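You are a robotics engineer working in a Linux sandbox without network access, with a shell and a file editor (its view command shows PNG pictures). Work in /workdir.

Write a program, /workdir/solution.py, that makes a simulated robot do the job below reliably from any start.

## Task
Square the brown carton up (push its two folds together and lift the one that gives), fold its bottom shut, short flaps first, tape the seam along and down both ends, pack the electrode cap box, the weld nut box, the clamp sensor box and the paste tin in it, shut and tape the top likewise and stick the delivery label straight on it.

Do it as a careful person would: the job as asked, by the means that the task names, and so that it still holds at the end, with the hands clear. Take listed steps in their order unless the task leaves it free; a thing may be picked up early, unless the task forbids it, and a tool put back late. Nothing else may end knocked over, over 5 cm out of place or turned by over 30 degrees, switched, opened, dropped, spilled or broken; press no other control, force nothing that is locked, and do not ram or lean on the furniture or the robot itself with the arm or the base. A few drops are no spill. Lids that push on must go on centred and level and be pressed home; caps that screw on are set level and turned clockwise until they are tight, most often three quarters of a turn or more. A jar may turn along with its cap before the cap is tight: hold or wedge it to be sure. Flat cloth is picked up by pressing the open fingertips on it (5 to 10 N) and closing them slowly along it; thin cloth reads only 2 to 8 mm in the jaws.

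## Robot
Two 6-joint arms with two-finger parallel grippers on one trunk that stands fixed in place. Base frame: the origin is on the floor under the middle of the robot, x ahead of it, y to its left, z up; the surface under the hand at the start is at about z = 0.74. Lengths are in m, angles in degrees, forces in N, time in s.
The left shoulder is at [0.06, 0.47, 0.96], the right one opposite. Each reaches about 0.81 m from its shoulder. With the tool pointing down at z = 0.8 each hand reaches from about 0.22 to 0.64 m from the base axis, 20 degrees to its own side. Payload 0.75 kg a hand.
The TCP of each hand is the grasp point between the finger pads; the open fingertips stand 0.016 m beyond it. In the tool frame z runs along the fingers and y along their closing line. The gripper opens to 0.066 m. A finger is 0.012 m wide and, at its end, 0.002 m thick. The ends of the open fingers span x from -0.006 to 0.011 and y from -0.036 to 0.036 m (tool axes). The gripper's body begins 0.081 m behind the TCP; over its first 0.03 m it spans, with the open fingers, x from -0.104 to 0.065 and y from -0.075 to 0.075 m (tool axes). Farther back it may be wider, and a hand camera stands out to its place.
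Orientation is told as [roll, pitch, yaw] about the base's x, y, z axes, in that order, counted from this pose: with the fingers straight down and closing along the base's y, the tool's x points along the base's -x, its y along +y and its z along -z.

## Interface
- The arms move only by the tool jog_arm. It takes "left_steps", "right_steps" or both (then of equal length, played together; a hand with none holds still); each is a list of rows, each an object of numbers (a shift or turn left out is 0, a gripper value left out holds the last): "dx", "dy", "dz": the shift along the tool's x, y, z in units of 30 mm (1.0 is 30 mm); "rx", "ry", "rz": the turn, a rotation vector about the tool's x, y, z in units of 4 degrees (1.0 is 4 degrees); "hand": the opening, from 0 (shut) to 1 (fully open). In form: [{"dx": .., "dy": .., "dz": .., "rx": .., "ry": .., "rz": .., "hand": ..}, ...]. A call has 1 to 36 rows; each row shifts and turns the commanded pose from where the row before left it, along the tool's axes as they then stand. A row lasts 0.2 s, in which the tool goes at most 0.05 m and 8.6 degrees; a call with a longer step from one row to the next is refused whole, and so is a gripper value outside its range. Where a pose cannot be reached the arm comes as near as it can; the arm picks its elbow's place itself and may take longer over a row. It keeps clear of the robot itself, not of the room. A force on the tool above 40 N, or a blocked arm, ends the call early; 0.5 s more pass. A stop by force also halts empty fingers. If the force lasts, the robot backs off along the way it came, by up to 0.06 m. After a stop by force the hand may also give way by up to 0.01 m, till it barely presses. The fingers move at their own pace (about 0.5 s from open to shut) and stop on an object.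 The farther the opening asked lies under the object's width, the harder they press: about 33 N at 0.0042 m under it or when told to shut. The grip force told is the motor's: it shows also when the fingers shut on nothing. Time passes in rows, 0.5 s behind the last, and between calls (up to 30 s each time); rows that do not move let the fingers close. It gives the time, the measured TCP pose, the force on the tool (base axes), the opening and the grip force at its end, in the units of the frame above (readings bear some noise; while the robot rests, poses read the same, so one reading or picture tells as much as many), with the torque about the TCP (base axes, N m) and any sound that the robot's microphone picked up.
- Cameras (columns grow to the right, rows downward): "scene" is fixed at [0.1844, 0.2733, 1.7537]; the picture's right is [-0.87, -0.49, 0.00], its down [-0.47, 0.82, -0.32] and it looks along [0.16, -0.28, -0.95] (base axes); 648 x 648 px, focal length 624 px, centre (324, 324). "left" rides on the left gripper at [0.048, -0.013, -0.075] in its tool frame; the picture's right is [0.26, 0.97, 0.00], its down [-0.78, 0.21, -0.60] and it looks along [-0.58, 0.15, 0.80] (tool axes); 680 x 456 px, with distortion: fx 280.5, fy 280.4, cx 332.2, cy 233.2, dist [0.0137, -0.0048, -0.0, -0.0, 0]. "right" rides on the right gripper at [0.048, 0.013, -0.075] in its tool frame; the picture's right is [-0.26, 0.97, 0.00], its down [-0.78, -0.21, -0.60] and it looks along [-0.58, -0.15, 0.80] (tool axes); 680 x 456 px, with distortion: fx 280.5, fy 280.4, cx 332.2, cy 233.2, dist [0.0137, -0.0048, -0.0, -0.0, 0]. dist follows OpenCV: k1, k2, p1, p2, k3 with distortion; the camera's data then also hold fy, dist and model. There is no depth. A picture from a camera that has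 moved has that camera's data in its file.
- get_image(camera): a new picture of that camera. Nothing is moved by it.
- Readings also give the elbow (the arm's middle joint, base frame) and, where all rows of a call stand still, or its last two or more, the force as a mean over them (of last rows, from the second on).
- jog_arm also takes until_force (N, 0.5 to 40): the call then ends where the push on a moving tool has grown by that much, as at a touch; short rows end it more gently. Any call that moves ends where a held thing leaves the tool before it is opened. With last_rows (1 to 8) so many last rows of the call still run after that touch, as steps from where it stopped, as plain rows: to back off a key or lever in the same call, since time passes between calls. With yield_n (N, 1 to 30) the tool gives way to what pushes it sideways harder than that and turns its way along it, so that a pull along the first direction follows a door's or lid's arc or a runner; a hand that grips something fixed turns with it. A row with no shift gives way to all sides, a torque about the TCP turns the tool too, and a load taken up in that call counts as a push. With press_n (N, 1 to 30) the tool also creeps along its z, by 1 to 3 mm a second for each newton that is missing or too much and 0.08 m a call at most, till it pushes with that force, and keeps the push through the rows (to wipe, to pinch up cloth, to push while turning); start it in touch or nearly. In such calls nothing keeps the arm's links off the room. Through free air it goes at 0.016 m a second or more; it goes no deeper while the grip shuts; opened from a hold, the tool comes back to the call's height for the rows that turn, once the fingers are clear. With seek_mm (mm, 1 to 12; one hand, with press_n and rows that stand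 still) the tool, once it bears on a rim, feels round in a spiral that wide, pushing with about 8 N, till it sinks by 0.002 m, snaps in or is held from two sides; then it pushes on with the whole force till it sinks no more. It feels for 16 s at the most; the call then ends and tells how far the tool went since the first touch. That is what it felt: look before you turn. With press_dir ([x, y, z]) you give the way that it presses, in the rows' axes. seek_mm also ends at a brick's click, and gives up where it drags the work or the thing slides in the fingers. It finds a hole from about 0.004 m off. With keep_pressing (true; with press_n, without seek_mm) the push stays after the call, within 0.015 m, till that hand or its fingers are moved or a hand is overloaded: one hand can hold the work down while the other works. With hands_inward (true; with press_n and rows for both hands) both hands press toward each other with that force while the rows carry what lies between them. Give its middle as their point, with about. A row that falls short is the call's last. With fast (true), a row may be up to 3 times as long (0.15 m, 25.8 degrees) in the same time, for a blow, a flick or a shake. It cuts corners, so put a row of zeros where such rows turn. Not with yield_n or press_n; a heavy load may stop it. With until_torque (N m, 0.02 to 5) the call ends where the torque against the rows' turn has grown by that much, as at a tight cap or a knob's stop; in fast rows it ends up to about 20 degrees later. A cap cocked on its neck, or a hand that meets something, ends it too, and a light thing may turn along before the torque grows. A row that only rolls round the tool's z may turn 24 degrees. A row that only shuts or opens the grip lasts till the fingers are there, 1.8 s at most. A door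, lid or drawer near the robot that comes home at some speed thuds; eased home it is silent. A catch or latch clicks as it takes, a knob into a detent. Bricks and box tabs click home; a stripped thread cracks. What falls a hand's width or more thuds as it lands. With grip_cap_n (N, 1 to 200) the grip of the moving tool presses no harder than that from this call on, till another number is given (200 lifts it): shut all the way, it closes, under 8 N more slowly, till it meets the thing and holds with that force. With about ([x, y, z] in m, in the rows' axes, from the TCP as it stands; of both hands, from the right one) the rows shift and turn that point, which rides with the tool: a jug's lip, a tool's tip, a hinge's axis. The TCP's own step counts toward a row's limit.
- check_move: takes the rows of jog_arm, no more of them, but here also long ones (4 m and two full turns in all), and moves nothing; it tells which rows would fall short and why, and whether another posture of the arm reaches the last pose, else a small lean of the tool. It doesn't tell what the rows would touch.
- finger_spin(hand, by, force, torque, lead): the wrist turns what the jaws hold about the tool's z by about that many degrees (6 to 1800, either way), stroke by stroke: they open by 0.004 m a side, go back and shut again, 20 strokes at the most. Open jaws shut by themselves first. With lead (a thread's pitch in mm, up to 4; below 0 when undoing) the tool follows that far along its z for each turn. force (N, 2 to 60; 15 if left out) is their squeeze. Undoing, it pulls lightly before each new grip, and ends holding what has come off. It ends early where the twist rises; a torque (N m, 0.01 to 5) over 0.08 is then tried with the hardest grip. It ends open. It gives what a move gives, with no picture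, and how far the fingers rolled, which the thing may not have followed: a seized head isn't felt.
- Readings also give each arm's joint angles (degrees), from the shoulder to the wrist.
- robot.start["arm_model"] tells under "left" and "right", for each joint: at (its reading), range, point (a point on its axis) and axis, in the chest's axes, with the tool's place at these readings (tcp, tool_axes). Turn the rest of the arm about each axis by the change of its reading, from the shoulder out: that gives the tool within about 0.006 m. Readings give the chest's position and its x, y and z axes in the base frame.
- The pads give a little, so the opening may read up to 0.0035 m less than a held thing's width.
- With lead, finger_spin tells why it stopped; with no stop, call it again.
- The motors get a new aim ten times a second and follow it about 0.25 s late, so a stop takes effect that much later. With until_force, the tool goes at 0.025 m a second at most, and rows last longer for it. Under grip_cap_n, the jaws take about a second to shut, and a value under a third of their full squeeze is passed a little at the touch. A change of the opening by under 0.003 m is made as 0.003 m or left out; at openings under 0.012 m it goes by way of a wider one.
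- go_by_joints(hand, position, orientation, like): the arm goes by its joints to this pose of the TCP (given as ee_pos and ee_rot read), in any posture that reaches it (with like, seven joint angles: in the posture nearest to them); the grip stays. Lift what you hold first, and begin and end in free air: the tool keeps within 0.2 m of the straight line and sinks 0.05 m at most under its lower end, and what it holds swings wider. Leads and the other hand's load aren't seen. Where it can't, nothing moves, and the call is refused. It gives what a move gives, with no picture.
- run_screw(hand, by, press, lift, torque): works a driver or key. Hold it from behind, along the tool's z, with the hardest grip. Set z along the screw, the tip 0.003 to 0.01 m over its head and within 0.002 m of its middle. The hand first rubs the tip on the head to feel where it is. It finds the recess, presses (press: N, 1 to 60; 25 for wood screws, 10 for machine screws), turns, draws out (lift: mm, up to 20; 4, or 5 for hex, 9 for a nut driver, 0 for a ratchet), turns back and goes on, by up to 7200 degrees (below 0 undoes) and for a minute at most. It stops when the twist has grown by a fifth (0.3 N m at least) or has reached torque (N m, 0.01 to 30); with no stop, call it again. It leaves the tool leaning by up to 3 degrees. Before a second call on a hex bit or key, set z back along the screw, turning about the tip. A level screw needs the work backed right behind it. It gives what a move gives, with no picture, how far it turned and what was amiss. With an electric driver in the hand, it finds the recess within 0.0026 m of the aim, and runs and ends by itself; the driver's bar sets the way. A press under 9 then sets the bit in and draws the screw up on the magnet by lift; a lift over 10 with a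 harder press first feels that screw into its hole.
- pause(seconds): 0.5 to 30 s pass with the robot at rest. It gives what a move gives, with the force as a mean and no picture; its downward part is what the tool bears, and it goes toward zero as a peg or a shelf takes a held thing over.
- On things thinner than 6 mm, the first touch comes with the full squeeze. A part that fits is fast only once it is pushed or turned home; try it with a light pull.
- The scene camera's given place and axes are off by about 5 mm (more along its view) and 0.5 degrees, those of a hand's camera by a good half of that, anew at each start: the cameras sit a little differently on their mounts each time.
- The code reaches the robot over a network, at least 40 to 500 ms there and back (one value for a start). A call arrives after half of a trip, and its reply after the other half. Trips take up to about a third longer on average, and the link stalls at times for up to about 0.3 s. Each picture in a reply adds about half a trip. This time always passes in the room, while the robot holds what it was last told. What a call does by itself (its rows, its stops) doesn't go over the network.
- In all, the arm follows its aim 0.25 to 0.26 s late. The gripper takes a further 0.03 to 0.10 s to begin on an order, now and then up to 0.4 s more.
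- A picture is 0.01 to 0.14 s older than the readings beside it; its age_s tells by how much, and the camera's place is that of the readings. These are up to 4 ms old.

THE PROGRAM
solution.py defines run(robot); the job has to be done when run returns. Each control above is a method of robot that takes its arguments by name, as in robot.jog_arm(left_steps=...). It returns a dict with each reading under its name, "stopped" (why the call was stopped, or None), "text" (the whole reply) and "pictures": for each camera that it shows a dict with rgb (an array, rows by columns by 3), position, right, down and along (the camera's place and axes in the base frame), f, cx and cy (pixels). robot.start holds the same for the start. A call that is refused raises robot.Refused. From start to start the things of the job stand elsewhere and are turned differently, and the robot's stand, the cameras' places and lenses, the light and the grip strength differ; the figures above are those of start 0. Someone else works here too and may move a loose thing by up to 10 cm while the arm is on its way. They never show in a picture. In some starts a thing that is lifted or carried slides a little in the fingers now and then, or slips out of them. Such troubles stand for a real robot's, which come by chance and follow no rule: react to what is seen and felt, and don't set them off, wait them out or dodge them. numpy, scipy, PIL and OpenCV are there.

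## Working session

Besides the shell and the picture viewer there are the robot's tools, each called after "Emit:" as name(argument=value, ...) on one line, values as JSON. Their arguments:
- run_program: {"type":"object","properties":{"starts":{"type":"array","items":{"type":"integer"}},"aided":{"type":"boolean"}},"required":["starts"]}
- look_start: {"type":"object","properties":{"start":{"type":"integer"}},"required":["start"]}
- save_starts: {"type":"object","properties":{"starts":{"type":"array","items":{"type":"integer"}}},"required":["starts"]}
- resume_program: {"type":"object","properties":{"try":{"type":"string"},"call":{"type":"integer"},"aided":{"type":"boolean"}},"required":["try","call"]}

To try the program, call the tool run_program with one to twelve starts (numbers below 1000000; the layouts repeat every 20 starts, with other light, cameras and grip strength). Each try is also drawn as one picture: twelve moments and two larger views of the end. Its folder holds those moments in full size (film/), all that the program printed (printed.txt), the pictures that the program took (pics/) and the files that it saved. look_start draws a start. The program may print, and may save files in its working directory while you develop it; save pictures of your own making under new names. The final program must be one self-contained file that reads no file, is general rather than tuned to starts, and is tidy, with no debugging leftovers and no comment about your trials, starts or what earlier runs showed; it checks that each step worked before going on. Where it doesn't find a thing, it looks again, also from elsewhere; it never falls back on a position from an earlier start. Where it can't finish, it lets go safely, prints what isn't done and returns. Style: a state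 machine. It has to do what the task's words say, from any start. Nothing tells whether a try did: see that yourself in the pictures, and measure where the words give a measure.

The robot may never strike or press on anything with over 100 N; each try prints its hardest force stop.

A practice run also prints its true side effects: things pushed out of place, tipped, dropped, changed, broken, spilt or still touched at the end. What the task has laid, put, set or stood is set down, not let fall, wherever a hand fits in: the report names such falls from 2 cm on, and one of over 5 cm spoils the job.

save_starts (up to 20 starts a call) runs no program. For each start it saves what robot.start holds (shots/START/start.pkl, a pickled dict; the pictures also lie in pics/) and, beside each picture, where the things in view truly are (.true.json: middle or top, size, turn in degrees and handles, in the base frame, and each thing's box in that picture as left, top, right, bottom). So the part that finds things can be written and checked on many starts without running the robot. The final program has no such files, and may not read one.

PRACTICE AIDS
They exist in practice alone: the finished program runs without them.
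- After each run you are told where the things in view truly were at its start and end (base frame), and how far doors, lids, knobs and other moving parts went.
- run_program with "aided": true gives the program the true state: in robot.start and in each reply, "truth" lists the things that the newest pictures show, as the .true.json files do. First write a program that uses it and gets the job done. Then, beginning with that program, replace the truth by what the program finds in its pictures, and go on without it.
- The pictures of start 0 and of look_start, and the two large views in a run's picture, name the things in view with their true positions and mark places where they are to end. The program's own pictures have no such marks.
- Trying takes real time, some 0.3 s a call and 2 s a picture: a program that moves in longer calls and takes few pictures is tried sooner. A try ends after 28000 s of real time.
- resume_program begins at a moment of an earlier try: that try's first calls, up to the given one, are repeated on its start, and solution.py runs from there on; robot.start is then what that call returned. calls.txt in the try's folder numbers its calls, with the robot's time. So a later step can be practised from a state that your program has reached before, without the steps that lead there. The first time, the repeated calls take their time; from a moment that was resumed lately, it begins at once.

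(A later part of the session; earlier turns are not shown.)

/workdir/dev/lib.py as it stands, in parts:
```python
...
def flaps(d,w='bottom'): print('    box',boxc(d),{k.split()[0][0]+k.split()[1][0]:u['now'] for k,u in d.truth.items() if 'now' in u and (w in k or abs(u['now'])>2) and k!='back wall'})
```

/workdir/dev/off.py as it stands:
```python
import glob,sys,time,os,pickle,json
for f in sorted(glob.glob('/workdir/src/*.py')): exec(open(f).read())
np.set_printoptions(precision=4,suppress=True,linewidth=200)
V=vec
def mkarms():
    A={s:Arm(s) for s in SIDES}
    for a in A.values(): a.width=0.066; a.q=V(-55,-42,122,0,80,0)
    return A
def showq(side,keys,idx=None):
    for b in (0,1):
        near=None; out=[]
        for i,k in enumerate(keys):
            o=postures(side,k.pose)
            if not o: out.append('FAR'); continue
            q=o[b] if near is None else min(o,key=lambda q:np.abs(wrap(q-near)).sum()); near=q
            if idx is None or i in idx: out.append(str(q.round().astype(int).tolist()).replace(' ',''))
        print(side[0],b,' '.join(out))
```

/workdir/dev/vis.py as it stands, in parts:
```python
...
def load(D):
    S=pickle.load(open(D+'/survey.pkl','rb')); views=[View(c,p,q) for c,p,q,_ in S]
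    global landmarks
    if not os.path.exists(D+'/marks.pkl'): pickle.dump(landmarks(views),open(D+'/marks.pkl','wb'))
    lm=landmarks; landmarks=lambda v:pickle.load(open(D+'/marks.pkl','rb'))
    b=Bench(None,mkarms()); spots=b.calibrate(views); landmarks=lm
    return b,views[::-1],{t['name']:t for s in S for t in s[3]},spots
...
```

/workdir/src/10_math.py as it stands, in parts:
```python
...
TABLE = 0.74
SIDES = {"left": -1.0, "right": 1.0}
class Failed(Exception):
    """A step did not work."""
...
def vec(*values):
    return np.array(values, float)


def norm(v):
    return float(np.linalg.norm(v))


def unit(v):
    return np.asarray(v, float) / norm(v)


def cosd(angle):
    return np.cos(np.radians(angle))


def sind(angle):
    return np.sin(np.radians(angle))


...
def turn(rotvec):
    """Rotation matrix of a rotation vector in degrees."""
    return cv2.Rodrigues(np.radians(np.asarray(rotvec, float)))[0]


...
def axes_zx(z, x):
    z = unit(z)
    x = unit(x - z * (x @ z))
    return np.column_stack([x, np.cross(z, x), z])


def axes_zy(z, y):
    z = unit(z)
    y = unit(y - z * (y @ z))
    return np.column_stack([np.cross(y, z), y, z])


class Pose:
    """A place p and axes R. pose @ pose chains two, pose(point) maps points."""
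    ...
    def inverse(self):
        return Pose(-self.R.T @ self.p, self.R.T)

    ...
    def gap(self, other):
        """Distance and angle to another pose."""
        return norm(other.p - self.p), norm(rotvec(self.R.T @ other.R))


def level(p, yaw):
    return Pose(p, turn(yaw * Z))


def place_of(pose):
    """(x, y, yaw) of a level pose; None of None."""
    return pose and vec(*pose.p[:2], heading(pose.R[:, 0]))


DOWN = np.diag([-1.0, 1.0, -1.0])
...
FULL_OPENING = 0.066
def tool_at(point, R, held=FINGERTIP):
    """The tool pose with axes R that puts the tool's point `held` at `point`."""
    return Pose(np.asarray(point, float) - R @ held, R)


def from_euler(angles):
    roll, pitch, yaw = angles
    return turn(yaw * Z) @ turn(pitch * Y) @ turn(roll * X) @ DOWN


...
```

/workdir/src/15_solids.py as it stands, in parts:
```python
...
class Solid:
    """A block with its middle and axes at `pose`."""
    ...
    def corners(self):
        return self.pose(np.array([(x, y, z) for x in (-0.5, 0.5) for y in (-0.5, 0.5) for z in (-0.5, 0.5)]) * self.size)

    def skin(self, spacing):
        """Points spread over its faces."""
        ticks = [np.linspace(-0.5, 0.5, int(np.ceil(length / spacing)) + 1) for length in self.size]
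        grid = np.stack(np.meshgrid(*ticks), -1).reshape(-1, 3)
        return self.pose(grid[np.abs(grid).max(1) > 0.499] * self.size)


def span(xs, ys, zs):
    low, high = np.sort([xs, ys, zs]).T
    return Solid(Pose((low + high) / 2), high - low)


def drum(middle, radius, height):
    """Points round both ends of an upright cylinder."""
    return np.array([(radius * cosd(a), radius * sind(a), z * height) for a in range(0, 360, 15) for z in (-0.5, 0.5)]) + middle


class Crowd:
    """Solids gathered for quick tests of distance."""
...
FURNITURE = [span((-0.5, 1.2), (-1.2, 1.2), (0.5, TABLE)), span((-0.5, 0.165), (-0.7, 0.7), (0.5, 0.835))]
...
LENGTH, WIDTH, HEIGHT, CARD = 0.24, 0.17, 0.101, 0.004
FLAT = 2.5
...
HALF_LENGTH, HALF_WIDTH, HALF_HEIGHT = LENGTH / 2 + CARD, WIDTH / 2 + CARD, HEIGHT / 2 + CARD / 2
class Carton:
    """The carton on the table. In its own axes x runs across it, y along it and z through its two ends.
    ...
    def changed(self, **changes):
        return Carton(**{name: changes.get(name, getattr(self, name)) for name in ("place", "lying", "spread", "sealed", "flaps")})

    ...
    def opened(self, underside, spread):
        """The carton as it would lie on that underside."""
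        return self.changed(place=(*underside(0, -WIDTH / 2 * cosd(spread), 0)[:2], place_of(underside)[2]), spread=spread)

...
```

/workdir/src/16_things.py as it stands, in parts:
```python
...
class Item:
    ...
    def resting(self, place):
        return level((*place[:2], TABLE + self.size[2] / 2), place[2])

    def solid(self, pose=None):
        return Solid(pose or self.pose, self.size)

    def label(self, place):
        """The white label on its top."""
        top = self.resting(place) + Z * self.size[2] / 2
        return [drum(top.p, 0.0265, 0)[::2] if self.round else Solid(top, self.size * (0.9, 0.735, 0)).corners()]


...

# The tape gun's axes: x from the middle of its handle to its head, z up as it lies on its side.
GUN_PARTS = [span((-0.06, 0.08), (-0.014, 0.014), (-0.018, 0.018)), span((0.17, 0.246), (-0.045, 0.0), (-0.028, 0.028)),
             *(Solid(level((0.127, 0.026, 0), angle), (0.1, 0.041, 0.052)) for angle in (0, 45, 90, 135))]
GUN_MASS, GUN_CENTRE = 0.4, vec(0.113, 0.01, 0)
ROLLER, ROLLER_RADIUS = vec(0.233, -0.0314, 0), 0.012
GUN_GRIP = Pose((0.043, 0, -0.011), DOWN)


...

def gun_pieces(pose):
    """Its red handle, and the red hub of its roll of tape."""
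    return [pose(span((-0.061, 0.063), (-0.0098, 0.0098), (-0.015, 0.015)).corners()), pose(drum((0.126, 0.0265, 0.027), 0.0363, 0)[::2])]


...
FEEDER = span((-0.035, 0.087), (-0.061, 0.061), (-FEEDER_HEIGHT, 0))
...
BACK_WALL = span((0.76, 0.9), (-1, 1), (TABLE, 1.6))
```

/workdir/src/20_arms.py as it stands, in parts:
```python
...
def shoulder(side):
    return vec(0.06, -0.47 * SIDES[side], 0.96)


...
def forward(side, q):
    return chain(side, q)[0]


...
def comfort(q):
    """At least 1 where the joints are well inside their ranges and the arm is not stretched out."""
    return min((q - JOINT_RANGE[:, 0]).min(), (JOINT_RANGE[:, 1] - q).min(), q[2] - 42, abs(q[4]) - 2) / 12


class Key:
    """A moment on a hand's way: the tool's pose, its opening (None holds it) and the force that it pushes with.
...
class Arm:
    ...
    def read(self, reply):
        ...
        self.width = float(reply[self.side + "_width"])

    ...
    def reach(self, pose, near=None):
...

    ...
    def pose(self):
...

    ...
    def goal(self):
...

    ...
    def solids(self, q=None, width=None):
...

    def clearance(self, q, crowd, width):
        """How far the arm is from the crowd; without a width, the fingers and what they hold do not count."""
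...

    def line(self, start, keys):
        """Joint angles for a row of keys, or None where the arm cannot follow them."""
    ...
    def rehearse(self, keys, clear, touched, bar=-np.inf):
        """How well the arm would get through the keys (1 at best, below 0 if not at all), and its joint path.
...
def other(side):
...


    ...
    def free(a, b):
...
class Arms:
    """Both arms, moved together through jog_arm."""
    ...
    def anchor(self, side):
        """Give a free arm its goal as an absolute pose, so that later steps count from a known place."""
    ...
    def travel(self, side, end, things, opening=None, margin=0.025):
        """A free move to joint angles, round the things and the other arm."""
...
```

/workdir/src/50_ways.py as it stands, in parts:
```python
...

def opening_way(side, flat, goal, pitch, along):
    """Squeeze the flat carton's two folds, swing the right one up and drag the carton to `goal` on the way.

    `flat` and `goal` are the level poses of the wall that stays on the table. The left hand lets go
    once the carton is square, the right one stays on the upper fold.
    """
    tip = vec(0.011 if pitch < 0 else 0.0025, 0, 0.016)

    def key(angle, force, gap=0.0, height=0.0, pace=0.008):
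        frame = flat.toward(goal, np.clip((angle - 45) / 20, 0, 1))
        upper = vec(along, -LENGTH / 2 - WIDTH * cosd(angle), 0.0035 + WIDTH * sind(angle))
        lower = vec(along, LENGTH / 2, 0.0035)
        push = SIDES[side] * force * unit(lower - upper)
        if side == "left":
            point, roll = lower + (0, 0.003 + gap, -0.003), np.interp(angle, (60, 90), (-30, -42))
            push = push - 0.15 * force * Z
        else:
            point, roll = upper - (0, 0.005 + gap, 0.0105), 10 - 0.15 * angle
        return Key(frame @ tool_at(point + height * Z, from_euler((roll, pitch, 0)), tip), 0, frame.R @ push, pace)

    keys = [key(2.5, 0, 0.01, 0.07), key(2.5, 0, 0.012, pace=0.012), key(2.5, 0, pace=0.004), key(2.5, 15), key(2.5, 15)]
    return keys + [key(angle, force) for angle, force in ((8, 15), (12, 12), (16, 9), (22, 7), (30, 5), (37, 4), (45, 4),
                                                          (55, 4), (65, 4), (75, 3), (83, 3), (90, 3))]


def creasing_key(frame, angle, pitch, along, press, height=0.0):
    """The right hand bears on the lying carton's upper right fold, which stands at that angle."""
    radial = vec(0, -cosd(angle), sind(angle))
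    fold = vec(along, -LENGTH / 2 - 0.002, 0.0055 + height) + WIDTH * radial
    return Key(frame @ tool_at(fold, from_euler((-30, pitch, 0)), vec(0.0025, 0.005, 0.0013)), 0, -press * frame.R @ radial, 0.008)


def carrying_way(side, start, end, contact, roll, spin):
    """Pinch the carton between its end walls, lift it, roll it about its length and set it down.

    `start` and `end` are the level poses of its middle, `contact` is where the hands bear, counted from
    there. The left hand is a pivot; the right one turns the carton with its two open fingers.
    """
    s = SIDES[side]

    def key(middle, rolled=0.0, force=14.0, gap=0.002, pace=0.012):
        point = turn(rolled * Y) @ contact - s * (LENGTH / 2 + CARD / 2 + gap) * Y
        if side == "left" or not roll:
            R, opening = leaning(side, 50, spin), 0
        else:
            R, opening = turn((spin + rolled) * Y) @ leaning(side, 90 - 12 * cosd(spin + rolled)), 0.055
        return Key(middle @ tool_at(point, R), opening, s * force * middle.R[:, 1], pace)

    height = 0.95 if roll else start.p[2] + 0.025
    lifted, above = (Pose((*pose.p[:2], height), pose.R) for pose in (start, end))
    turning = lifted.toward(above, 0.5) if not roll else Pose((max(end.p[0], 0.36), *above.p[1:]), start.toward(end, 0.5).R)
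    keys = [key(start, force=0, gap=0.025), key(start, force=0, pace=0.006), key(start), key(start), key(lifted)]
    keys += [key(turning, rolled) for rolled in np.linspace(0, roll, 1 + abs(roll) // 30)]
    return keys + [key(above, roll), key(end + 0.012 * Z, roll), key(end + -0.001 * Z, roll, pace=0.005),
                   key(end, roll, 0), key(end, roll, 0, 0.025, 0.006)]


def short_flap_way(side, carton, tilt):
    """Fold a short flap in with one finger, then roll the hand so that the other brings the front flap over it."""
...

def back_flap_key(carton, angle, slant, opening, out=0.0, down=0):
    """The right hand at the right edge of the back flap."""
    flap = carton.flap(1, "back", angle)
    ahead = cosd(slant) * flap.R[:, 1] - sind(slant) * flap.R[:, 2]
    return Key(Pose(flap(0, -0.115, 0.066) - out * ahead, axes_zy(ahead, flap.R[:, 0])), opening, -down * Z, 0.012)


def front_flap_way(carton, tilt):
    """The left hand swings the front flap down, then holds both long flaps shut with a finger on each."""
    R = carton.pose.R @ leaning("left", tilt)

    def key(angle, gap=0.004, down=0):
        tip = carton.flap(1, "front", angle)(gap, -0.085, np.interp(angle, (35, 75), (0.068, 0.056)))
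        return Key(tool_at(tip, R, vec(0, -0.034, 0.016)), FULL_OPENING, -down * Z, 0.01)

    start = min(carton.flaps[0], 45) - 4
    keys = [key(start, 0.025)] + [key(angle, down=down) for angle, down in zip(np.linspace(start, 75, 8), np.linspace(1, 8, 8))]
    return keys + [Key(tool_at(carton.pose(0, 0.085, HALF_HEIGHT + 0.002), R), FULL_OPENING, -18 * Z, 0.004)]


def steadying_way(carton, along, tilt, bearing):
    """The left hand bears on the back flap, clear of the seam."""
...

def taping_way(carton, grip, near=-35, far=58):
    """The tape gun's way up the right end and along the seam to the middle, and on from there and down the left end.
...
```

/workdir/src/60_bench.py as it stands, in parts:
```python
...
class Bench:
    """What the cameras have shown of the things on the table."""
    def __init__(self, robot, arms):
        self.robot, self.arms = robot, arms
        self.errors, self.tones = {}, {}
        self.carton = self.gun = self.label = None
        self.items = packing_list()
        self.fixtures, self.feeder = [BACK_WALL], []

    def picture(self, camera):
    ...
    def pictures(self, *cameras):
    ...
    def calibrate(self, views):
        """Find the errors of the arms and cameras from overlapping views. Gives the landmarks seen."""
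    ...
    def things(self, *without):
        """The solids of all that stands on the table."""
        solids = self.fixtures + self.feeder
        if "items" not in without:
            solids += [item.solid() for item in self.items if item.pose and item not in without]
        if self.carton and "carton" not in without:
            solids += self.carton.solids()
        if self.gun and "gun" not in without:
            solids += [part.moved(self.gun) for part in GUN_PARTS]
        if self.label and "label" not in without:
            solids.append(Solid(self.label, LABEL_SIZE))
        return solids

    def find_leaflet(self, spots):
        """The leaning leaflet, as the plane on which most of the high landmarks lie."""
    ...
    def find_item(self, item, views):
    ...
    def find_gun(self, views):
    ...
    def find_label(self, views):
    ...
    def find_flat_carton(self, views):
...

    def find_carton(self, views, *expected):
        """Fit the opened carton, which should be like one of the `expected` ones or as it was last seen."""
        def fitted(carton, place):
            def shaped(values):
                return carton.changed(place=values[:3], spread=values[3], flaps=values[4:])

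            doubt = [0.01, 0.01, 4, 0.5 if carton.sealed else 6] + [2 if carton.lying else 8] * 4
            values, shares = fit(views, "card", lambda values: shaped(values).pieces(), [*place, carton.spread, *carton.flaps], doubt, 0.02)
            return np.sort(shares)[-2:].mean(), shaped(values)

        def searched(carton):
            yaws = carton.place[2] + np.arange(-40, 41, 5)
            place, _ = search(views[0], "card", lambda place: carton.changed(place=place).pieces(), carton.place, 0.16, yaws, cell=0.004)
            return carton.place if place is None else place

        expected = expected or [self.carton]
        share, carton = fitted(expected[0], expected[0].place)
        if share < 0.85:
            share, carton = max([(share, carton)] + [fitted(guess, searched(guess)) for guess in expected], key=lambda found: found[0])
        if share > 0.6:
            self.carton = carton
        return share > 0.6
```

```bash
cd /workdir; python3 - <<'E'
s=open('src/50_ways.py').read()
a=s.index('def opening_way'); b=s.index('def creasing_key')
s=s[:a]+'''def opening_way(side, carton, goal, pitch, along):
    """Squeeze the lying carton's two folds, swing the right one up and drag its underside to `goal` on the way."""
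    tip = vec(0.011 if pitch < 0 else 0.0025, 0, 0.016)
    start, underside = carton.spread, carton.underside()

    def key(angle, force, gap=0.0, height=0.0, pace=0.008):
        frame = underside.toward(goal, np.interp(angle, (max(start, 37), max(start + 1, 75)), (0, 1)))
        upper = vec(along, -LENGTH / 2 - WIDTH * cosd(angle), 0.0035 + WIDTH * sind(angle))
        lower = vec(along, LENGTH / 2, 0.0035)
        push = SIDES[side] * force * unit(lower - upper)
        if side == "left":
            point, roll = lower + (0, 0.003 + gap, -0.003), np.interp(angle, (60, 90), (-30, -42))
            push = push - 0.15 * force * Z
        else:
            point, roll = upper - (0, 0.005 + gap, 0.0105), 10 - 0.15 * angle
        return Key(frame @ tool_at(point + height * Z, from_euler((roll, pitch, 0)), tip), 0, frame.R @ push, pace)

    angles, forces = (8, 12, 16, 22, 30, 37, 45, 55, 65, 75, 83, 90), (15, 12, 9, 7, 5, 4, 4, 4, 4, 3, 3, 3)
    keys = [key(start, 0, 0.02, 0.07), key(start, 0, 0.014, pace=0.012), key(start, 0, pace=0.004)]
    keys += [key(start, np.interp(start, angles, forces))] * 2
    return keys + [key(angle, force) for angle, force in zip(angles, forces) if angle > start]


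'''+s[b:]
a=s.index('def creasing_key'); b=s.index('def carrying_way')
s=s[:a]+'''def creasing_way(underside, pitch, along, farthest=135):
    """The right hand bears on the lying carton's upper right fold and rocks it past square, so that it stays square."""
    def key(angle, press, off=0.0):
        radial = vec(0, -cosd(angle), sind(angle))
        fold = vec(along, -LENGTH / 2 - 0.002 - off, 0.0055 + off) + WIDTH * radial
        return Key(underside @ tool_at(fold, from_euler((-30, pitch, 0)), vec(0.0025, 0.005, 0.0013)), 0, -press * underside.R @ radial, 0.008)

    return ([key(93, 0), key(96, 5)] + [key(angle, 5) for angle in np.linspace(105, farthest, 4)]
            + [key(angle, 0) for angle in np.linspace(farthest, 88, 5)] + [key(88, 0, 0.03)])


'''+s[b:]
a=s.index('def back_flap_key'); b=s.index('def front_flap_way')
s=s[:a]+'''def back_flap_way(carton, slant):
    """The right hand takes the back flap by its edge, swings it most of the way down and slips off it."""
    def key(angle, opening, out=0.0, down=0):
        flap = carton.flap(1, "back", angle)
        ahead = cosd(slant) * flap.R[:, 1] - sind(slant) * flap.R[:, 2]
        return Key(Pose(flap(0, -0.115, 0.066) - out * ahead, axes_zy(ahead, flap.R[:, 0])), opening, -down * Z, 0.012)

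    start = min(carton.flaps[2], 70)
    return ([key(start, 0.04, 0.05), key(start, 0.04)] + [key(angle, 0, down=4) for angle in np.linspace(start, 75, 7)[1:]]
            + [key(75, 0.012, 0.05)])


'''+s[b:]
s+='''

def lowering_way(pose, opening, height=0.08):
    """Come straight down to a pose."""
    return [Key(pose + height * Z, opening), Key(pose + 0.02 * Z, opening, pace=0.012), Key(pose, opening, pace=0.005)]


def packing_way(carton, item, grip, spin, lean):
    """Lower an item into its corner of the carton, with the hand leaning toward the middle."""
    across, along = item.slot
    _, width, height = item.size
    R = turn(-across * 19 * Y) @ turn(along * lean * X) @ turn(spin * Z)
    rest = vec(across * 0.039, along * 0.052, 2 * CARD - HALF_HEIGHT + (np.abs(R[2]) @ item.size) / 2)
    return [Key(carton.pose @ Pose(rest * (inward, inward, 1) + rise * Z, R) @ grip, None, pace=pace)
            for inward, rise, pace in ((0.5, 0.21, 0.015), (0.85, 0.09, 0.012), (1, 0.015, 0.01), (1, 0, 0.004))]
'''
open('src/50_ways.py','w').write(s)

s=open('src/16_things.py').read()
s=s.replace('''GUN_GRIP = Pose((0.043, 0, -0.011), DOWN)
''','''GUN_GRIP = Pose((0.043, 0, -0.011), turn(180 * Z) @ DOWN)
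''')
s=s.replace('''    def label(self, place):''','''    def grips(self, tilts):
        """Poses of the tool, in the item's axes, that take it across its width."""
        point = (max(self.size[2] - 0.01, 0.024) - self.size[2] / 2) * Z
        return [Pose(point, turn(spin * Z) @ turn(pitch * Y) @ turn(roll * X) @ DOWN)
                for pitch, roll in tilts for spin in range(0, 360, 30 if self.round else 180)]

    def label(self, place):''')
s=s.replace('''def gun_pieces(pose):
    """Its red handle, and the red hub of its roll of tape."""
    return [pose(span((-0.061, 0.063), (-0.0098, 0.0098), (-0.015, 0.015)).corners()), pose(drum((0.126, 0.0265, 0.027), 0.0363, 0)[::2])]''',
'''def gun_pieces(pose, whole_roll=False):
    """Its red handle, and its roll of tape or only the red hub of that."""
    roll = drum((0.127, 0.0265, 0), 0.0533, 0.048) if whole_roll else drum((0.127, 0.0265, 0.027), 0.0363, 0)[::2]
    return [pose(span((-0.059, 0.065), (-0.0098, 0.0098), (-0.015, 0.015)).corners()), pose(roll)]''')
open('src/16_things.py','w').write(s)

s=open('src/60_bench.py').read()
s=s.replace('''        self.fixtures, self.feeder = [BACK_WALL], []
''','''        self.fixtures, self.feeder, self.doubts = [BACK_WALL], [], []
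''')
s=s.replace('''            solids += self.carton.solids()
''','''            solids += [solid for carton in [self.carton] + self.doubts for solid in carton.solids()]
''')
s=s.replace('''    def find_carton(self, views, *expected):
        """Fit the opened carton, which should be like one of the `expected` ones or as it was last seen."""
''','''    def expect(self, carton, *otherwise):
        """Note how the carton should be after a move, and how else it may be till it is seen again."""
        self.carton, self.doubts = carton, list(otherwise)

    def find_carton(self, views):
''')
s=s.replace('''        expected = expected or [self.carton]
        share, carton = fitted(expected[0], expected[0].place)
        if share < 0.85:
            share, carton = max([(share, carton)] + [fitted(guess, searched(guess)) for guess in expected], key=lambda found: found[0])
        if share > 0.6:
            self.carton = carton
        return share > 0.6
''','''        share, carton = fitted(self.carton, self.carton.place)
        if share < 0.85:
            others = [fitted(guess, searched(guess)) for guess in [self.carton] + self.doubts]
            share, carton = max([(share, carton)] + others, key=lambda found: found[0])
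        if share > 0.6:
            self.expect(carton)
        return share > 0.6

    def find_grip(self, views, grip):
        """The right tool's pose in the axes of the gun that it holds, which was `grip`; None if the views do not show it."""
        def shifted(values):
            return grip @ Pose(values[:3], turn(values[3:]))

        tool = self.arms.right.pose
        values, shares = fit(views, "gun", lambda values: gun_pieces(tool @ shifted(values).inverse(), True), np.zeros(6),
                             (0.005, 0.002, 0.003, 1, 5, 1.5), 0.02)
        return shifted(values) if shares.max() > 0.6 else None
''')
open('src/60_bench.py','w').write(s)
E
cat > src/65_hands.py <<'E'


# ---------------------------------------------------------------- planning and looking

PARK = vec(-55, -42, 122, 0, 80, 0)


class Way:
    """A hand's keys, with how well the arm gets through them, its joint path, and what was chosen for it."""

    def __init__(self, side, keys=(), choice=None, merit=-np.inf, path=None):
        self.side, self.keys, self.choice, self.merit, self.path = side, keys, choice, merit, path

    def moved(self, shift):
        keys = [Key(shift @ key.pose, key.opening, shift.R @ key.push, key.pace) for key in self.keys]
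        return Way(self.side, keys, self.choice, self.merit, self.path)


def first_good(options, merit=lambda option: option.merit, good=0.8):
    """The first option that is good enough, else the best one."""
    best = None
    for option in options:
        if best is None or merit(option) > merit(best):
            best = option
        if merit(best) > good:
            break
    return best


def least_merit(ways):
    return min(way.merit for way in ways)


class Hands:
    """Chooses the hands' ways among the things on the bench, and takes hands and cameras where they are needed."""

    def __init__(self, robot):
        self.arms = Arms(robot)
        self.bench = Bench(robot, self.arms)

    def choose(self, side, make, choices, clear, touched=(), good=0.8):
        """The way `make(choice)` for the first of the choices that the arm manages well, else for the best."""
        clear, touched = Crowd(clear), Crowd(list(touched) + FURNITURE)
        best = Way(side)
        for choice in choices:
            keys = make(choice)
            merit, path = self.arms[side].rehearse(keys, clear, touched, best.merit)
            if merit > best.merit:
                best = Way(side, keys, choice, merit, path)
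            if merit > good:
                break
        return best

    def enter(self, *ways):
        """Take the hands to where their ways begin."""
        for way in ways:
            if way.merit < 0:
                raise Failed(f"the {way.side} hand cannot get at its work")
        for way in ways:
            self.arms.travel(way.side, way.path[0], self.bench.things(), way.keys[0].opening)

    def follow(self, *ways):
        self.arms.follow(**{way.side: way.keys for way in ways})

    def shift(self, side, shift, opening=None):
        """Move a hand straight by so much, no longer pushing."""
        self.arms.follow(**{side: [Key(self.arms[side].goal + shift, opening, pace=0.012)]})

    def watch(self, side, target, offset):
        """Take a hand's camera to about `offset` from the target, with the target clear of the fingers."""
        arm, things = self.arms[side], self.bench.things()
        crowd = Crowd(things + FURNITURE + self.arms[other(side)].solids())
        toward = unit((shoulder(side) - target - offset) * (1, 1, 0))
        options = []
        for detour in (0 * Z, 0.06 * Z, 0.06 * toward, 0.06 * toward + 0.07 * Z, 0.14 * toward, 0.14 * toward + 0.1 * Z, 0.24 * toward):
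            eye = target + offset + detour
            for roll in range(0, 360, 15):
                camera = Pose(eye, axes_zx(target - eye, vec(1, 0.2, 0.1)) @ turn(roll * Z) @ turn(-20 * X))
                q = arm.reach(camera @ CAMERA_ON_TOOL[side].inverse())
                if q is not None and comfort(q) > 0.6:
                    options.append((norm((q - arm.q) * (1, 1, 1, 0.6, 0.6, 0.4)) + 1000 * norm(detour), q))
        for _, q in sorted(options, key=lambda option: option[0]):
            if arm.clearance(q, crowd, FULL_OPENING) > 0.035:
                return self.arms.travel(side, q, things, FULL_OPENING)
        self.park(side)

    def park(self, side):
        self.arms.travel(side, PARK, self.bench.things(), FULL_OPENING)

    def look_round(self, name, find, target, *sides):
        """Find a thing near the target with the scene camera and these hands' cameras, from one place after another."""
        for bearing, distance, height in ((0, 0.28, 0.22), (30, 0.2, 0.3), (-30, 0.3, 0.28)):
            for side in sides:
                self.watch(side, target, turn(SIDES[side] * (bearing - 100) * Z) @ vec(distance, 0, height))
            if find(self.bench.pictures(*sides)):
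                return
        raise Failed(f"the {name} is not to be seen")

    def approach(self, name, find, where, plan):
        """Take the hands to the ways that `plan` gives, and give these once the thing is seen to be still there."""
        confirmed = False
        for _ in range(4):
            ways, before = plan(), where()
            sides = [way.side for way in ways]
            self.enter(*ways)
            seen = find(self.bench.pictures(*sides))
            if confirmed and not seen:
                return ways
            if not seen:
                self.look_round(name, find, before.p, *sides)
            distance, angle = before.gap(where())
            confirmed = distance < 0.012 and angle < 6
            if confirmed and seen:
                return [way.moved(where() @ before.inverse()) for way in ways]
        raise Failed(f"the {name} does not stay in its place")
E
cat > src/70_job.py <<'E'


# ---------------------------------------------------------------- the job

SURVEY = np.array([[56, 26, 78, -25, 60, 126], [44, 22, 81, -11, 56, -91], [73, 31, 92, -69, 67, -109], [66, -30, 118, -33, 70, -22],
                   [-36, 7, 134, 63, 90, -38], [-23, 12, 101, 63, 96, 27], [-27, -15, 150, 82, 60, 138]], float)
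UNSEEN = [span((0.1, 0.8), (-0.8, 0.8), (TABLE, 0.83)), span((0.5, 0.85), (-0.7, 0.7), (TABLE, 0.88)),
          span((0.58, 0.85), (-0.7, 0.7), (TABLE, 1.03)), BACK_WALL]
WORK_SPOTS = [(x, y, yaw) for yaw in (20, 14, 26) for x in (0.35, 0.365, 0.335) for y in (-0.16, -0.14, -0.18, -0.2)]
UPRIGHT = [(0, 0)]
SLANTED = [(0, 0), (20, 0), (-20, 0), (40, 0), (-40, 0), (0, 15), (0, -15), (25, 15), (-25, 15), (25, -15), (-25, -15), (55, 0), (-55, 0)]


class Job(Hands):
    """The state machine: each state looks, acts, and names the state that checks its work and goes on."""

    def __init__(self, robot):
        super().__init__(robot)
        self.failures = Counter()
        self.done = []
        self.spot = self.grip = self.gun_home = self.in_hand = None

    # ------------------------------------------------------------ getting ready

    def survey(self):
        """Look over the bench with both hands, calibrate arms and cameras, and find all things."""
        arms, bench, views = self.arms, self.bench, []
        for side in SIDES:
            arms.anchor(side)
        arms.travel("left", PARK, UNSEEN)
        aside = vec(5, -3, 0, 0, -4, 25) * (0, 1, -1)[self.failures["survey"] % 3]
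        for side in ("right", "left"):
            for q in SURVEY + aside:
                arms.travel(side, q, UNSEEN, margin=0.04)
                views.insert(0, bench.picture(side))
            arms.travel(side, PARK, UNSEEN)
        views.insert(0, bench.picture("scene"))
        spots = bench.calibrate(views)
        found = {"leaflet": bench.find_leaflet(spots), "carton": bench.find_flat_carton(views), "tape gun": bench.find_gun(views),
                 "label": bench.find_label(views), **{item.name: bench.find_item(item, views) for item in bench.items}}
        for name in found:
            if not found[name]:
                raise Failed(f"the {name} is not to be seen")
        return "clear"

    def clear(self):
        """Move aside any item that lies where the carton or the hands have to go."""
        bench = self.bench
        self.spot = self.spot or self.choose_spot()
        needed = [span((-0.125, 0.125), (-0.16, 0.175), (0, 0.3)).moved(level((*self.spot[:2], TABLE), self.spot[2]))]
        if bench.carton.lying:
            ways = self.opening_ways("items")
            needed += bench.carton.solids() + bench.carton.opened(ways[0].choice[0], 135).solids()
            needed += [solid for way in ways for q in way.path or () for solid in self.arms[way.side].solids(q, 0)]
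        needed = Crowd(needed)
        for item in sorted(self.loose_items(), key=lambda item: -item.pose.p[1]):
            if needed.distance(item.solid().skin(0.015)) < 0.006:
                places = [(x, y) for x in np.arange(0.24, 0.5, 0.04) for y in np.arange(0.08, 0.5, 0.04)]
                places = [place for place in places if needed.distance(drum((*place, TABLE + 0.02), 0.055, 0.04)) > 0.01]
                self.move_item(item, sorted(places, key=lambda place: norm(place - vec(0.26, 0.1))))
                return "clear"
        return "square" if bench.carton.lying else "fold_short"

    def choose_spot(self):
        """The place for the carton at which both hands and the tape gun reach all of it best."""
        fixed = self.bench.things("carton", "items")

        def merit(spot):
            merits = []
            for carton in (Carton(spot), Carton(spot, sealed=True)):
                merits += [way.merit for way in self.short_flap_ways(carton, fixed)]
                merits += [self.taping(carton, GUN_GRIP, fixed).merit]
            return min(merits)

        return first_good(((spot, merit(spot)) for spot in WORK_SPOTS), lambda option: option[1], 0.6)[0]

    def loose_items(self):
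        return [item for item in self.bench.items if item.pose]

    # ------------------------------------------------------------ the carton

    def look_at_carton(self):
        self.look_round("carton", self.bench.find_carton, self.bench.carton.middle.p, "left", "right")
        return self.bench.carton

    def approach_carton(self, plan):
        bench = self.bench
        find = bench.find_flat_carton if bench.carton.spread == FLAT else bench.find_carton
        return self.approach("carton", find, lambda: bench.carton.middle, plan)

    def opening_ways(self, *without):
        carton, things = self.bench.carton, self.bench.things("carton", *without)
        x, y, yaw = place_of(carton.underside())
        goals = [level((np.clip(x, 0.34, 0.38), np.clip(y - 0.03, -0.24, aside), TABLE), np.clip(yaw, -5, 12)) for aside in (-0.19, -0.21, -0.17)]

        def ways(goal):
            choices = [(goal, pitch, along) for pitch in (0, -15, -30, -40) for along in (-0.01, -0.03, 0.015)]
            return [self.choose(side, lambda choice: opening_way(side, carton, *choice)
                                + (creasing_way(*choice) if side == "right" else []), choices, things) for side in SIDES]

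        return first_good(map(ways, goals), least_merit, 0.6)

    def square(self):
        """Open the carton into a tube and crease it so that it stays square."""
        bench = self.bench
        left, right = self.approach_carton(self.opening_ways)
        flat, count = bench.carton, len(left.keys)
        bench.expect(flat.opened(left.choice[0], 90), flat, flat.opened(left.choice[0], 60))
        self.arms.follow(left=left.keys, right=right.keys[:count])
        if not bench.find_carton(bench.pictures("left", "right")) or bench.carton.spread < 70:
            raise Failed("the carton has not opened")
        keys = creasing_way(bench.carton.underside(), *right.choice[1:])
        bench.expect(bench.carton, bench.carton.opened(bench.carton.underside(), 62))
        self.arms.follow(right=keys[:2])
        self.shift("left", vec(0, 0.03, 0.004))
        self.shift("left", vec(-0.02, 0.08, 0.1))
        self.arms.follow(right=keys[2:])
        return "stand"

    def carry(self, end, roll, contacts):
        """Carry the carton between both hands, rolling it by so much, till it stands as `end` does."""
        bench = self.bench

        def ways(contact):
            spins = {"left": (70, 40, 0, 110, 180), "right": (-90 if roll == 90 else -roll, 0)}
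            return [self.choose(side, lambda spin: carrying_way(side, bench.carton.middle, end.middle, vec(*contact), roll, spin),
                                spins[side], bench.things("carton")) for side in SIDES]

        both = self.approach_carton(lambda: first_good(map(ways, contacts), least_merit, 0.6))
        bench.expect(end, bench.carton)
        self.follow(*both)

    def stand(self):
        """Stand the squared carton on its top flaps, so that its bottom is up."""
        carton = self.look_at_carton()
        if not carton.lying:
            return "fold_short"
        if abs(carton.spread - 90) > 9:
            self.note_failure("square", "the carton has sprung back")
            return "clear"
        self.tick("square the carton up")
        self.carry(Carton(self.spot, spread=carton.spread), 90, [(-0.02, 0, 0.025), (-0.02, 0, 0.04), (0, 0, 0.025)])
        return "fold_short"

    def short_flap_ways(self, carton, things):
        return [self.choose(side, lambda tilt: short_flap_way(side, carton, tilt), (62, 58, 54), things) for side in SIDES]

    def fold_short(self):
        """Fold both short flaps in and lean the front flap on them."""
        bench = self.bench
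        carton = self.look_at_carton()
        if carton.lying:
            return "stand"
        if min(carton.flaps[1], carton.flaps[3]) > 70 and carton.flaps[0] > 25:
            return "fold_long"
        ways = self.approach_carton(lambda: self.short_flap_ways(bench.carton, bench.things("carton")))
        bench.expect(bench.carton.changed(flaps=(39, 86, 0, 86)), bench.carton)
        self.follow(*ways)
        carton = self.look_at_carton()
        if min(carton.flaps[1], carton.flaps[3]) < 70 or carton.flaps[0] < 25:
            raise Failed("the short flaps have sprung up")
        return "fold_long"

    def fold_long(self):
        """Fold both long flaps down; the left hand stays on them."""
        arms, bench = self.arms, self.bench
        back, = self.approach_carton(lambda: [self.choose("right", lambda slant: back_flap_way(bench.carton, slant), (20, 10, 30),
                                                          bench.things("carton"))])
        carton = bench.carton
        arms.follow(right=back.keys[:2])
        arms.grip("right", 0)
        if not 0.001 < arms.right.width < 0.009:
            raise Failed("the right hand has missed the back flap")
        bench.expect(carton.changed(flaps=carton.flaps * (1, 1, 0, 1) + (0, 0, 75, 0)), carton)
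        arms.follow(right=back.keys[2:-1])
        front = self.choose("left", lambda tilt: front_flap_way(carton, tilt), (42, 35, 50), bench.things("carton") + arms.right.solids())
        self.enter(front)
        arms.follow(left=front.keys[:-1])
        arms.grip("right", back.keys[-1].opening)
        arms.follow(right=back.keys[-1:])
        arms.follow(left=front.keys[-1:])
        bench.expect(carton.changed(flaps=[90] * 4), carton.changed(flaps=(90, 90, 30, 90)))
        self.look_round("carton", bench.find_carton, carton.middle.p, "right")
        if bench.carton.flaps.min() < 80:
            raise Failed("the long flaps are not shut")
        return "fetch_gun"

    # ------------------------------------------------------------ taping

    def hold_gun(self, grip):
        """Note that the right hand holds the gun so; lying level, it droops in the fingers."""
        self.grip, gun = grip, grip.inverse()
        self.arms.right.carry([part.moved(gun) for part in GUN_PARTS], GUN_MASS, gun(GUN_CENTRE), gun(ROLLER))

    def gun_way(self, gun, opening):
        def way(twist):
            return lowering_way(gun @ Pose(GUN_GRIP.p, turn(twist * Z) @ GUN_GRIP.R), opening, 0.08 if opening else 0.14)

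        return self.choose("right", way, (0, 5, -5, 10, -10, 15, -15, 20, -20), self.bench.things("gun"), good=0.35)

    def fetch_gun(self):
        arms, bench = self.arms, self.bench
        self.look_round("tape gun", bench.find_gun, bench.gun(0.05, 0, 0), "right")
        way, = self.approach("tape gun", bench.find_gun, lambda: bench.gun, lambda: [self.gun_way(bench.gun, 0.05)])
        self.follow(way)
        arms.grip("right", 0)
        if not 0.014 < arms.right.width < 0.028:
            raise Failed("the right hand has missed the tape gun")
        self.gun_home, bench.gun = bench.gun, None
        self.hold_gun(GUN_GRIP)
        self.shift("right", 0.14 * Z)
        return "tape"

    def taping(self, carton, grip, things):
        """The gun's whole way over the carton."""
        arm = copy.copy(self.arms.right)
        self.hold_gun(grip)
        way = self.choose("right", lambda leans: sum(taping_way(carton, grip, *leans), []),
                          [(near, far) for far in (58, 54) for near in (-25, -35, -15)], things)
        self.arms.right = arm
        return way

    def tape(self):
        """Run a strip up the right end, along the seam and down the left end."""
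        arms, bench = self.arms, self.bench
        carton, things = bench.carton, bench.things("carton")
        way = self.taping(carton, self.grip, things)
        self.enter(way)
        self.hold_gun(bench.find_grip(bench.pictures("left", "right"), self.grip) or self.grip)
        first, second = taping_way(carton, self.grip, *way.choice)
        arms.follow(right=first)
        gun = [solid for q in arms.right.line(arms.right.q, second) or () for solid in arms.right.solids(q)]
        steady = self.choose("left", lambda choice: steadying_way(carton, *choice),
                             [(along, tilt, bearing) for bearing in (-60, -40, -20) for tilt in (45, 35, 55) for along in (0.09, 0.06)],
                             things + gun)
        self.shift("left", vec(0, 0.02, 0.03))
        self.enter(steady)
        self.follow(steady)
        arms.follow(right=second)
        self.shift("left", 0.04 * Z)
        return "return_gun"

    def return_gun(self):
        arms, bench = self.arms, self.bench
        way = self.gun_way(self.gun_home, None)
        self.enter(way)
        self.follow(way)
        arms.grip("right", 0.05)
        arms.right.carry()
        bench.gun, self.grip = arms.right.goal @ GUN_GRIP.inverse(), None
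        self.shift("right", 0.08 * Z)
        return "check_tape"

    def check_tape(self):
        carton = self.look_at_carton()
        if carton.flaps.min() < 80:
            raise Failed("the flaps have opened")
        self.tick("shut and tape the top" if carton.sealed else "shut and tape the bottom")
        return "label" if carton.sealed else "turn_over"

    def turn_over(self):
        """Turn the carton onto its taped bottom."""
        carton = self.bench.carton
        self.carry(Carton(self.spot, spread=180 - carton.spread, sealed=True), 180, [(0, 0, -0.015), (0, 0, -0.03), (0, 0, 0)])
        return "pack"

    # ------------------------------------------------------------ the items

    def approach_item(self, item, plan):
        return self.approach(item.name, lambda views: self.bench.find_item(item, views), lambda: item.pose, plan)[0]

    def handling(self, side, item, tilts, onward):
        """The way to take an item, with a grip for which `onward(grip)` gives a good way to put it down."""
        arm, things = self.arms[side], self.bench.things(item)

        def ways(grip):
            taking = self.choose(side, lambda grip: lowering_way(item.pose @ grip, FULL_OPENING), [grip], things)
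            if taking.merit < 0:
                return [taking, taking]
            arm.carry([item.solid(grip.inverse())])
            width, arm.width = arm.width, item.size[1]
            putting = onward(grip)
            arm.carry()
            arm.width = width
            return [taking, putting]

        return first_good(map(ways, item.grips(tilts)), least_merit, 0.5)

    def take(self, item, plan):
        """Grip an item and lift it; gives the hand and its pose in the item's axes."""
        way = self.approach_item(item, lambda: plan()[:1])
        arm = self.arms[way.side]
        self.follow(way)
        self.arms.grip(way.side, 0)
        if abs(arm.width - item.size[1] + 0.001) > 0.005:
            raise Failed(f"the {way.side} hand has missed the {item.name}")
        arm.carry([item.solid(way.choice.inverse())], 0.1, (0, 0, 0.01))
        self.in_hand = (way.side, item, way.choice)
        self.shift(way.side, 0.08 * Z)
        return way.side, way.choice

    def put(self, way):
        """Set the item in the hand down at the end of the way, and leave it."""
        side, item, grip = self.in_hand
        arm = self.arms[side]
        self.enter(way)
        self.follow(way)
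        opening = min(item.size[1] + 0.012, FULL_OPENING)
        self.arms.grip(side, opening)
        arm.carry()
        item.pose, self.in_hand = item.resting(place_of(arm.goal @ grip.inverse())), None
        self.arms.follow(**{side: [Key(key.pose, opening, pace=0.012) for key in way.keys[-2::-1]]})

    def setting_way(self, side, item, grip, places, suits=lambda pose: True):
        """The way to set an item down at the first of the places that is free."""
        things = self.bench.things(item)
        crowd = Crowd(things + FURNITURE[1:])
        yaws = place_of(item.pose)[2] + vec(0, 30, -30, 60, -60, 90, -90)
        poses = (item.resting((*place, yaw)) for place in places for yaw in yaws)
        poses = (pose for pose in poses if crowd.distance(item.solid(pose).skin(0.02)) > 0.025 and suits(pose))
        return self.choose(side, lambda pose: lowering_way(pose @ grip, None), poses, things)

    def move_item(self, item, places, suits=lambda pose: True):
        def onward(side, grip):
            return self.setting_way(side, item, grip, places, suits)

        def plan():
            return first_good((self.handling(side, item, SLANTED, lambda grip: onward(side, grip)) for side in SIDES), least_merit, 0.4)

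        self.put(onward(*self.take(item, plan)))

    def packing(self, item, grip):
        carton = self.bench.carton
        choices = [(spin, lean) for lean in (5, 10, 0) for spin in np.arange(90, 450, 30 if item.round else 180)]
        return self.choose("right", lambda choice: packing_way(carton, item, grip, *choice), choices,
                           self.bench.things(item, "carton"), carton.solids(), 0.5)

    def pack(self):
        """Put the next item into the carton; the left hand first brings it into the right one's reach if need be."""
        bench = self.bench
        if not self.loose_items():
            return "fold_short"
        self.look_at_carton()
        item = min(self.loose_items(), key=lambda item: norm(item.pose.p - shoulder("right")))

        def plan():
            return self.handling("right", item, UPRIGHT, lambda grip: self.packing(item, grip))

        def suits(pose):
            return self.choose("right", lambda grip: lowering_way(pose @ grip, FULL_OPENING), item.grips(UPRIGHT), bench.things(item)).merit > 0.5

        if plan()[0].merit < 0.4:
            places = [(x, y) for y in np.arange(0.0, 0.1, 0.015) for x in np.arange(0.22, 0.33, 0.02)]
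            self.move_item(item, sorted(places, key=lambda place: norm(place - vec(0.25, 0.04))), suits)
        self.park("left")
        _, grip = self.take(item, plan)
        self.put(self.packing(item, grip))
        item.pose = None
        self.tick("pack the " + item.name)
        return "pack"

    def label(self):
        return None

    # ------------------------------------------------------------ running

    def tick(self, step):
        if step not in self.done:
            self.done.append(step)

    def note_failure(self, state, reason):
        print(f"{state}: {reason}")
        self.failures[state] += 1
        if self.failures[state] > 3:
            raise Failed(reason)
E
sed -i '1i import copy\nfrom collections import Counter\n' src/10_math.py; head -8 src/10_math.py
```

```text
import copy
from collections import Counter

import cv2
import numpy as np
from scipy import sparse
from scipy.optimize import least_squares
from scipy.sparse.csgraph import connected_components
```

```bash
cd /workdir; cat > dev/dry.py <<'E'
exec(open('/workdir/dev/off.py').read())
import traceback
class FR:
    class Refused(Exception): pass
    start={}
def fake(s):
    def note(self,r):
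        for n in SIDES:
            a=self[n]
            if not hasattr(a,'q'): a.q=PARK.copy(); a.width=0.066; a.angles=a.q; a.reading=forward(n,a.q); continue
            a.angles=a.q; a.reading=forward(n,a.q)
            if a.opening is not None:
                a.width=a.opening
                if a.opening==0:
                    p=a.goal.p; b=J.bench
                    for it in b.items:
                        if it.pose and norm(it.pose.p-p)<0.03: a.width=it.size[1]
                    if b.gun and norm(b.gun(GUN_GRIP.p)-p)<0.02 or J.grip and n=='right': a.width=0.02
                    elif J.state=='fold_long': a.width=0.004
                    elif J.state.startswith('label'): a.width=0.0005
                    if J.in_hand and J.in_hand[0]==n: a.width=J.in_hand[1].size[1]
    Arms.note=note
    def jog(self,**k): J.rows+=max(len(v) for v in k.values() if isinstance(v,list)); self.note(None)
    Arms.jog=jog
    global J
    J=Job(FR()); J.rows=0; b=J.bench; J.log=[]
    place,gun,label,items,fx=pickle.load(open('/workdir/dev/lay%d.pkl'%s,'rb'))
    b.carton=Carton(place,lying=True,spread=FLAT); b.gun=Pose(*gun); b.label=Pose(*label); b.feeder=[FEEDER.moved(b.label)]
    for it,p in zip(b.items,items): it.pose=Pose(*p)
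    b.fixtures=[Solid(Pose(p,R),z) for p,R,z in fx]
    b.pictures=lambda *a:[]
    for n in dir(b):
        if n.startswith('find_'): setattr(b,n,lambda *a:True)
    def fc(v): b.expect(b.carton); return True
    b.find_carton=fc; b.find_grip=lambda v,g:g
    en=J.enter
    def enter(*ways):
        J.log[-1]+=' '+'/'.join('%s%.1f'%(w.side[0],w.merit) for w in ways) if min(w.merit for w in ways)<LIM else ''
        en(*ways)
    J.enter=enter
    pk=J.park
    def park(side):
        if sys._getframe(1).f_code.co_name=='watch': J.log[-1]+=' PARK'+side[0]
        pk(side)
    J.park=park
    mi=J.move_item
    def move_item(it,*a): J.log[-1]+=' >'+it.name[:2]; mi(it,*a)
    J.move_item=move_item
    return J
LIM=float(os.environ.get('LIM',0.5))
def dry(s,until=None):
    J=fake(s); J.state='clear'; t0=time.time()
    try:
        while J.state and J.state!=until and len(J.log)<60:
            J.log.append(J.state+':'); t=time.time(); J.state=getattr(J,J.state)()
            if time.time()-t>8: J.log[-1]+=' [%.0fs]'%(time.time()-t)
    except Failed as e: J.log[-1]+=' FAILED %s @%s'%(e,[f.lineno and f.name for f in traceback.extract_tb(e.__traceback__)][1:])
    print(s,J.spot,'%ds rows%d'%(time.time()-t0,J.rows),' '.join(l for l in J.log if not l.endswith(':')),flush=True)
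    return J
if __name__=='__main__':
    for s in map(int,sys.argv[1:]): dry(s)
E
cat > dev/two.sh <<'E'
#!/bin/bash
# two.sh script starts... : split over two cores
export OMP_NUM_THREADS=1 OPENBLAS_NUM_THREADS=1
s=$1; shift; a=(); b=(); i=0; for x in "$@"; do if ((i++%2)); then b+=($x); else a+=($x); fi; done
python3 /workdir/dev/$s ${a[@]} > /tmp/a.txt 2>&1 & python3 /workdir/dev/$s ${b[@]} > /tmp/b.txt 2>&1; wait; cat /tmp/a.txt /tmp/b.txt
E
chmod +x dev/two.sh; time dev/two.sh dry.py 7 0
```

```text
7 (0.365, -0.14, 20) 3s rows417 clear: >el clear: >cl stand: l0.8/r0.3 fold_short: FAILED the right arm finds no free way @['fold_short', 'look_at_carton', 'look_round', 'watch', 'travel', 'find_route']
0 (0.365, -0.14, 20) 3s rows355 clear: >cl stand: l0.8/r0.5 fold_short: FAILED the right arm finds no free way @['fold_short', 'look_at_carton', 'look_round', 'watch', 'travel', 'find_route']
real	0m4.891s
user	0m7.816s
sys	0m0.296s
```

```bash
cd /workdir; python3 - <<'E'
s=open('src/60_bench.py').read()
s=s.replace('''            solids += [solid for carton in [self.carton] + self.doubts for solid in carton.solids()]
''','''            solids += self.carton.solids()
''')
open('src/60_bench.py','w').write(s)
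E
cat > dev/spot2.py <<'E'
__name__='x'; exec(open('/workdir/dev/dry.py').read())
J=fake(int(sys.argv[1])); fixed=J.bench.things('carton','items')
for yaw in (8,14,20,26):
  for x in (0.335,0.35,0.365,0.38):
    o=''
    for y in (-0.12,-0.14,-0.16,-0.18,-0.2):
        m=[]
        for C in (Carton((x,y,yaw)),Carton((x,y,yaw),sealed=True)):
            m.append([w.merit for w in J.short_flap_ways(C,fixed)]+[J.taping(C,GUN_GRIP,fixed).merit,J.choose('right',lambda s:back_flap_way(C,s),(20,10,30),fixed).merit,J.choose('left',lambda t:front_flap_way(C.changed(flaps=(39,90,0,90)),t),(42,35,50),fixed).merit])
        o+=' '+''.join('x' if v<0 else str(min(9,int(v*10))) for v in np.ravel(m))
    print(yaw,x,o)
E
python3 dev/spot2.py 7 & dev/two.sh dry.py 7 0; wait
```

```text
7 (0.365, -0.14, 20) 3s rows424 clear: >el clear: >cl stand: l0.8/r0.3 fold_short: FAILED there is no room where the left hand is to go @['fold_short', 'approach_carton', 'approach', 'enter', 'enter', 'travel']
0 (0.365, -0.14, 20) 3s rows362 clear: >cl stand: l0.8/r0.5 fold_short: FAILED there is no room where the left hand is to go @['fold_short', 'approach_carton', 'approach', 'enter', 'enter', 'travel']
8 0.335  99x9999x99 99x9999x99 9959999499 9989999399 9979999399
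8 0.35  99x9999x99 99x9999x99 9949999599 9989999599 9989999599
8 0.365  99x9999x99 99x9999x99 9939999599 9999999899 9999999799
8 0.38  99x9999x99 99x9999x99 9929999499 9999999899 9999999999
14 0.335  99x9999199 9989999799 9999999899 9999999799 8999989799
14 0.35  99x9999199 9989999699 9999999999 9999999999 9999989999
14 0.365  99x9999099 9979989699 9999999999 9999999999 9999999999
14 0.38  99x9999x99 9969999699 9999999999 9999999999 9999999999
20 0.335  6999999899 4999989998 3999969999 2999949999 1999939999
20 0.35  7999999899 5999989999 4999979999 3998959999 2999929999
20 0.365  8999999899 6999999999 5999979999 5999949999 4998939999
20 0.38  9999999799 8999999899 7998969999 6999969999 5997949999
26 0.335  x999979999 x998959999 x999949999 x998929999 0996909989
26 0.35  x998979999 x999959999 x998939999 x996919999 09959x9999
26 0.365  0999979999 x998959998 x996939999 x995919999 09949x9999
26 0.38  1996979999 0996959999 x995939999 x994919999 x8929x9989
```

```bash
cd /workdir; cat > /tmp/t.py <<'E'
exec(open('/workdir/dev/off.py').read())
C=Carton((0.36,-0.17,13))
for side in SIDES:
    w=C.pose.inverse()@C.flap(1,side,0); print(side,w.p,w.R.round(1).tolist())
    K=short_flap_way(side,C,62)
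    for k in (K[0],K[8],K[15],K[18],K[-1]): print('  ',C.pose.inverse()(k.pose((0,-SIDES[side]*(k.opening/2+0.001),0.016))),C.pose.inverse()(k.pose((0,SIDES[side]*(k.opening/2+0.001),0.016))),C.pose.R.T@k.push)
E
python3 /tmp/t.py
```

```text
left [0.    0.122 0.047] [[-0.0, -1.0, 0.0], [1.0, 0.0, 0.0], [0.0, 0.0, 1.0]]
   [0.034 0.092 0.097] [-0.034  0.092  0.097] [0. 0. 0.]
   [0.034  0.1509 0.0775] [-0.034   0.1509  0.0775] [ 0.   3.5 -3. ]
   [0.034  0.1572 0.0461] [-0.034   0.1572  0.0461] [ 0.  0. -6.]
   [0.034  0.1569 0.0441] [0.034  0.125  0.1041] [ 0.  0. -6.]
   [0.034 0.067 0.089] [0.034  0.0351 0.149 ] [0. 0. 0.]
right [ 0.    -0.122  0.047] [[0.0, 1.0, 0.0], [-1.0, -0.0, 0.0], [0.0, 0.0, 1.0]]
   [ 0.034 -0.092  0.097] [-0.034 -0.092  0.097] [0. 0. 0.]
   [ 0.034  -0.1509  0.0775] [-0.034  -0.1509  0.0775] [ 0.  -3.5 -3. ]
   [ 0.034  -0.1572  0.0461] [-0.034  -0.1572  0.0461] [ 0.  0. -6.]
   [ 0.034  -0.1569  0.0441] [ 0.034  -0.125   0.1041] [ 0.  0. -6.]
   [ 0.034 -0.067  0.089] [ 0.034  -0.0351  0.149 ] [0. 0. 0.]
```

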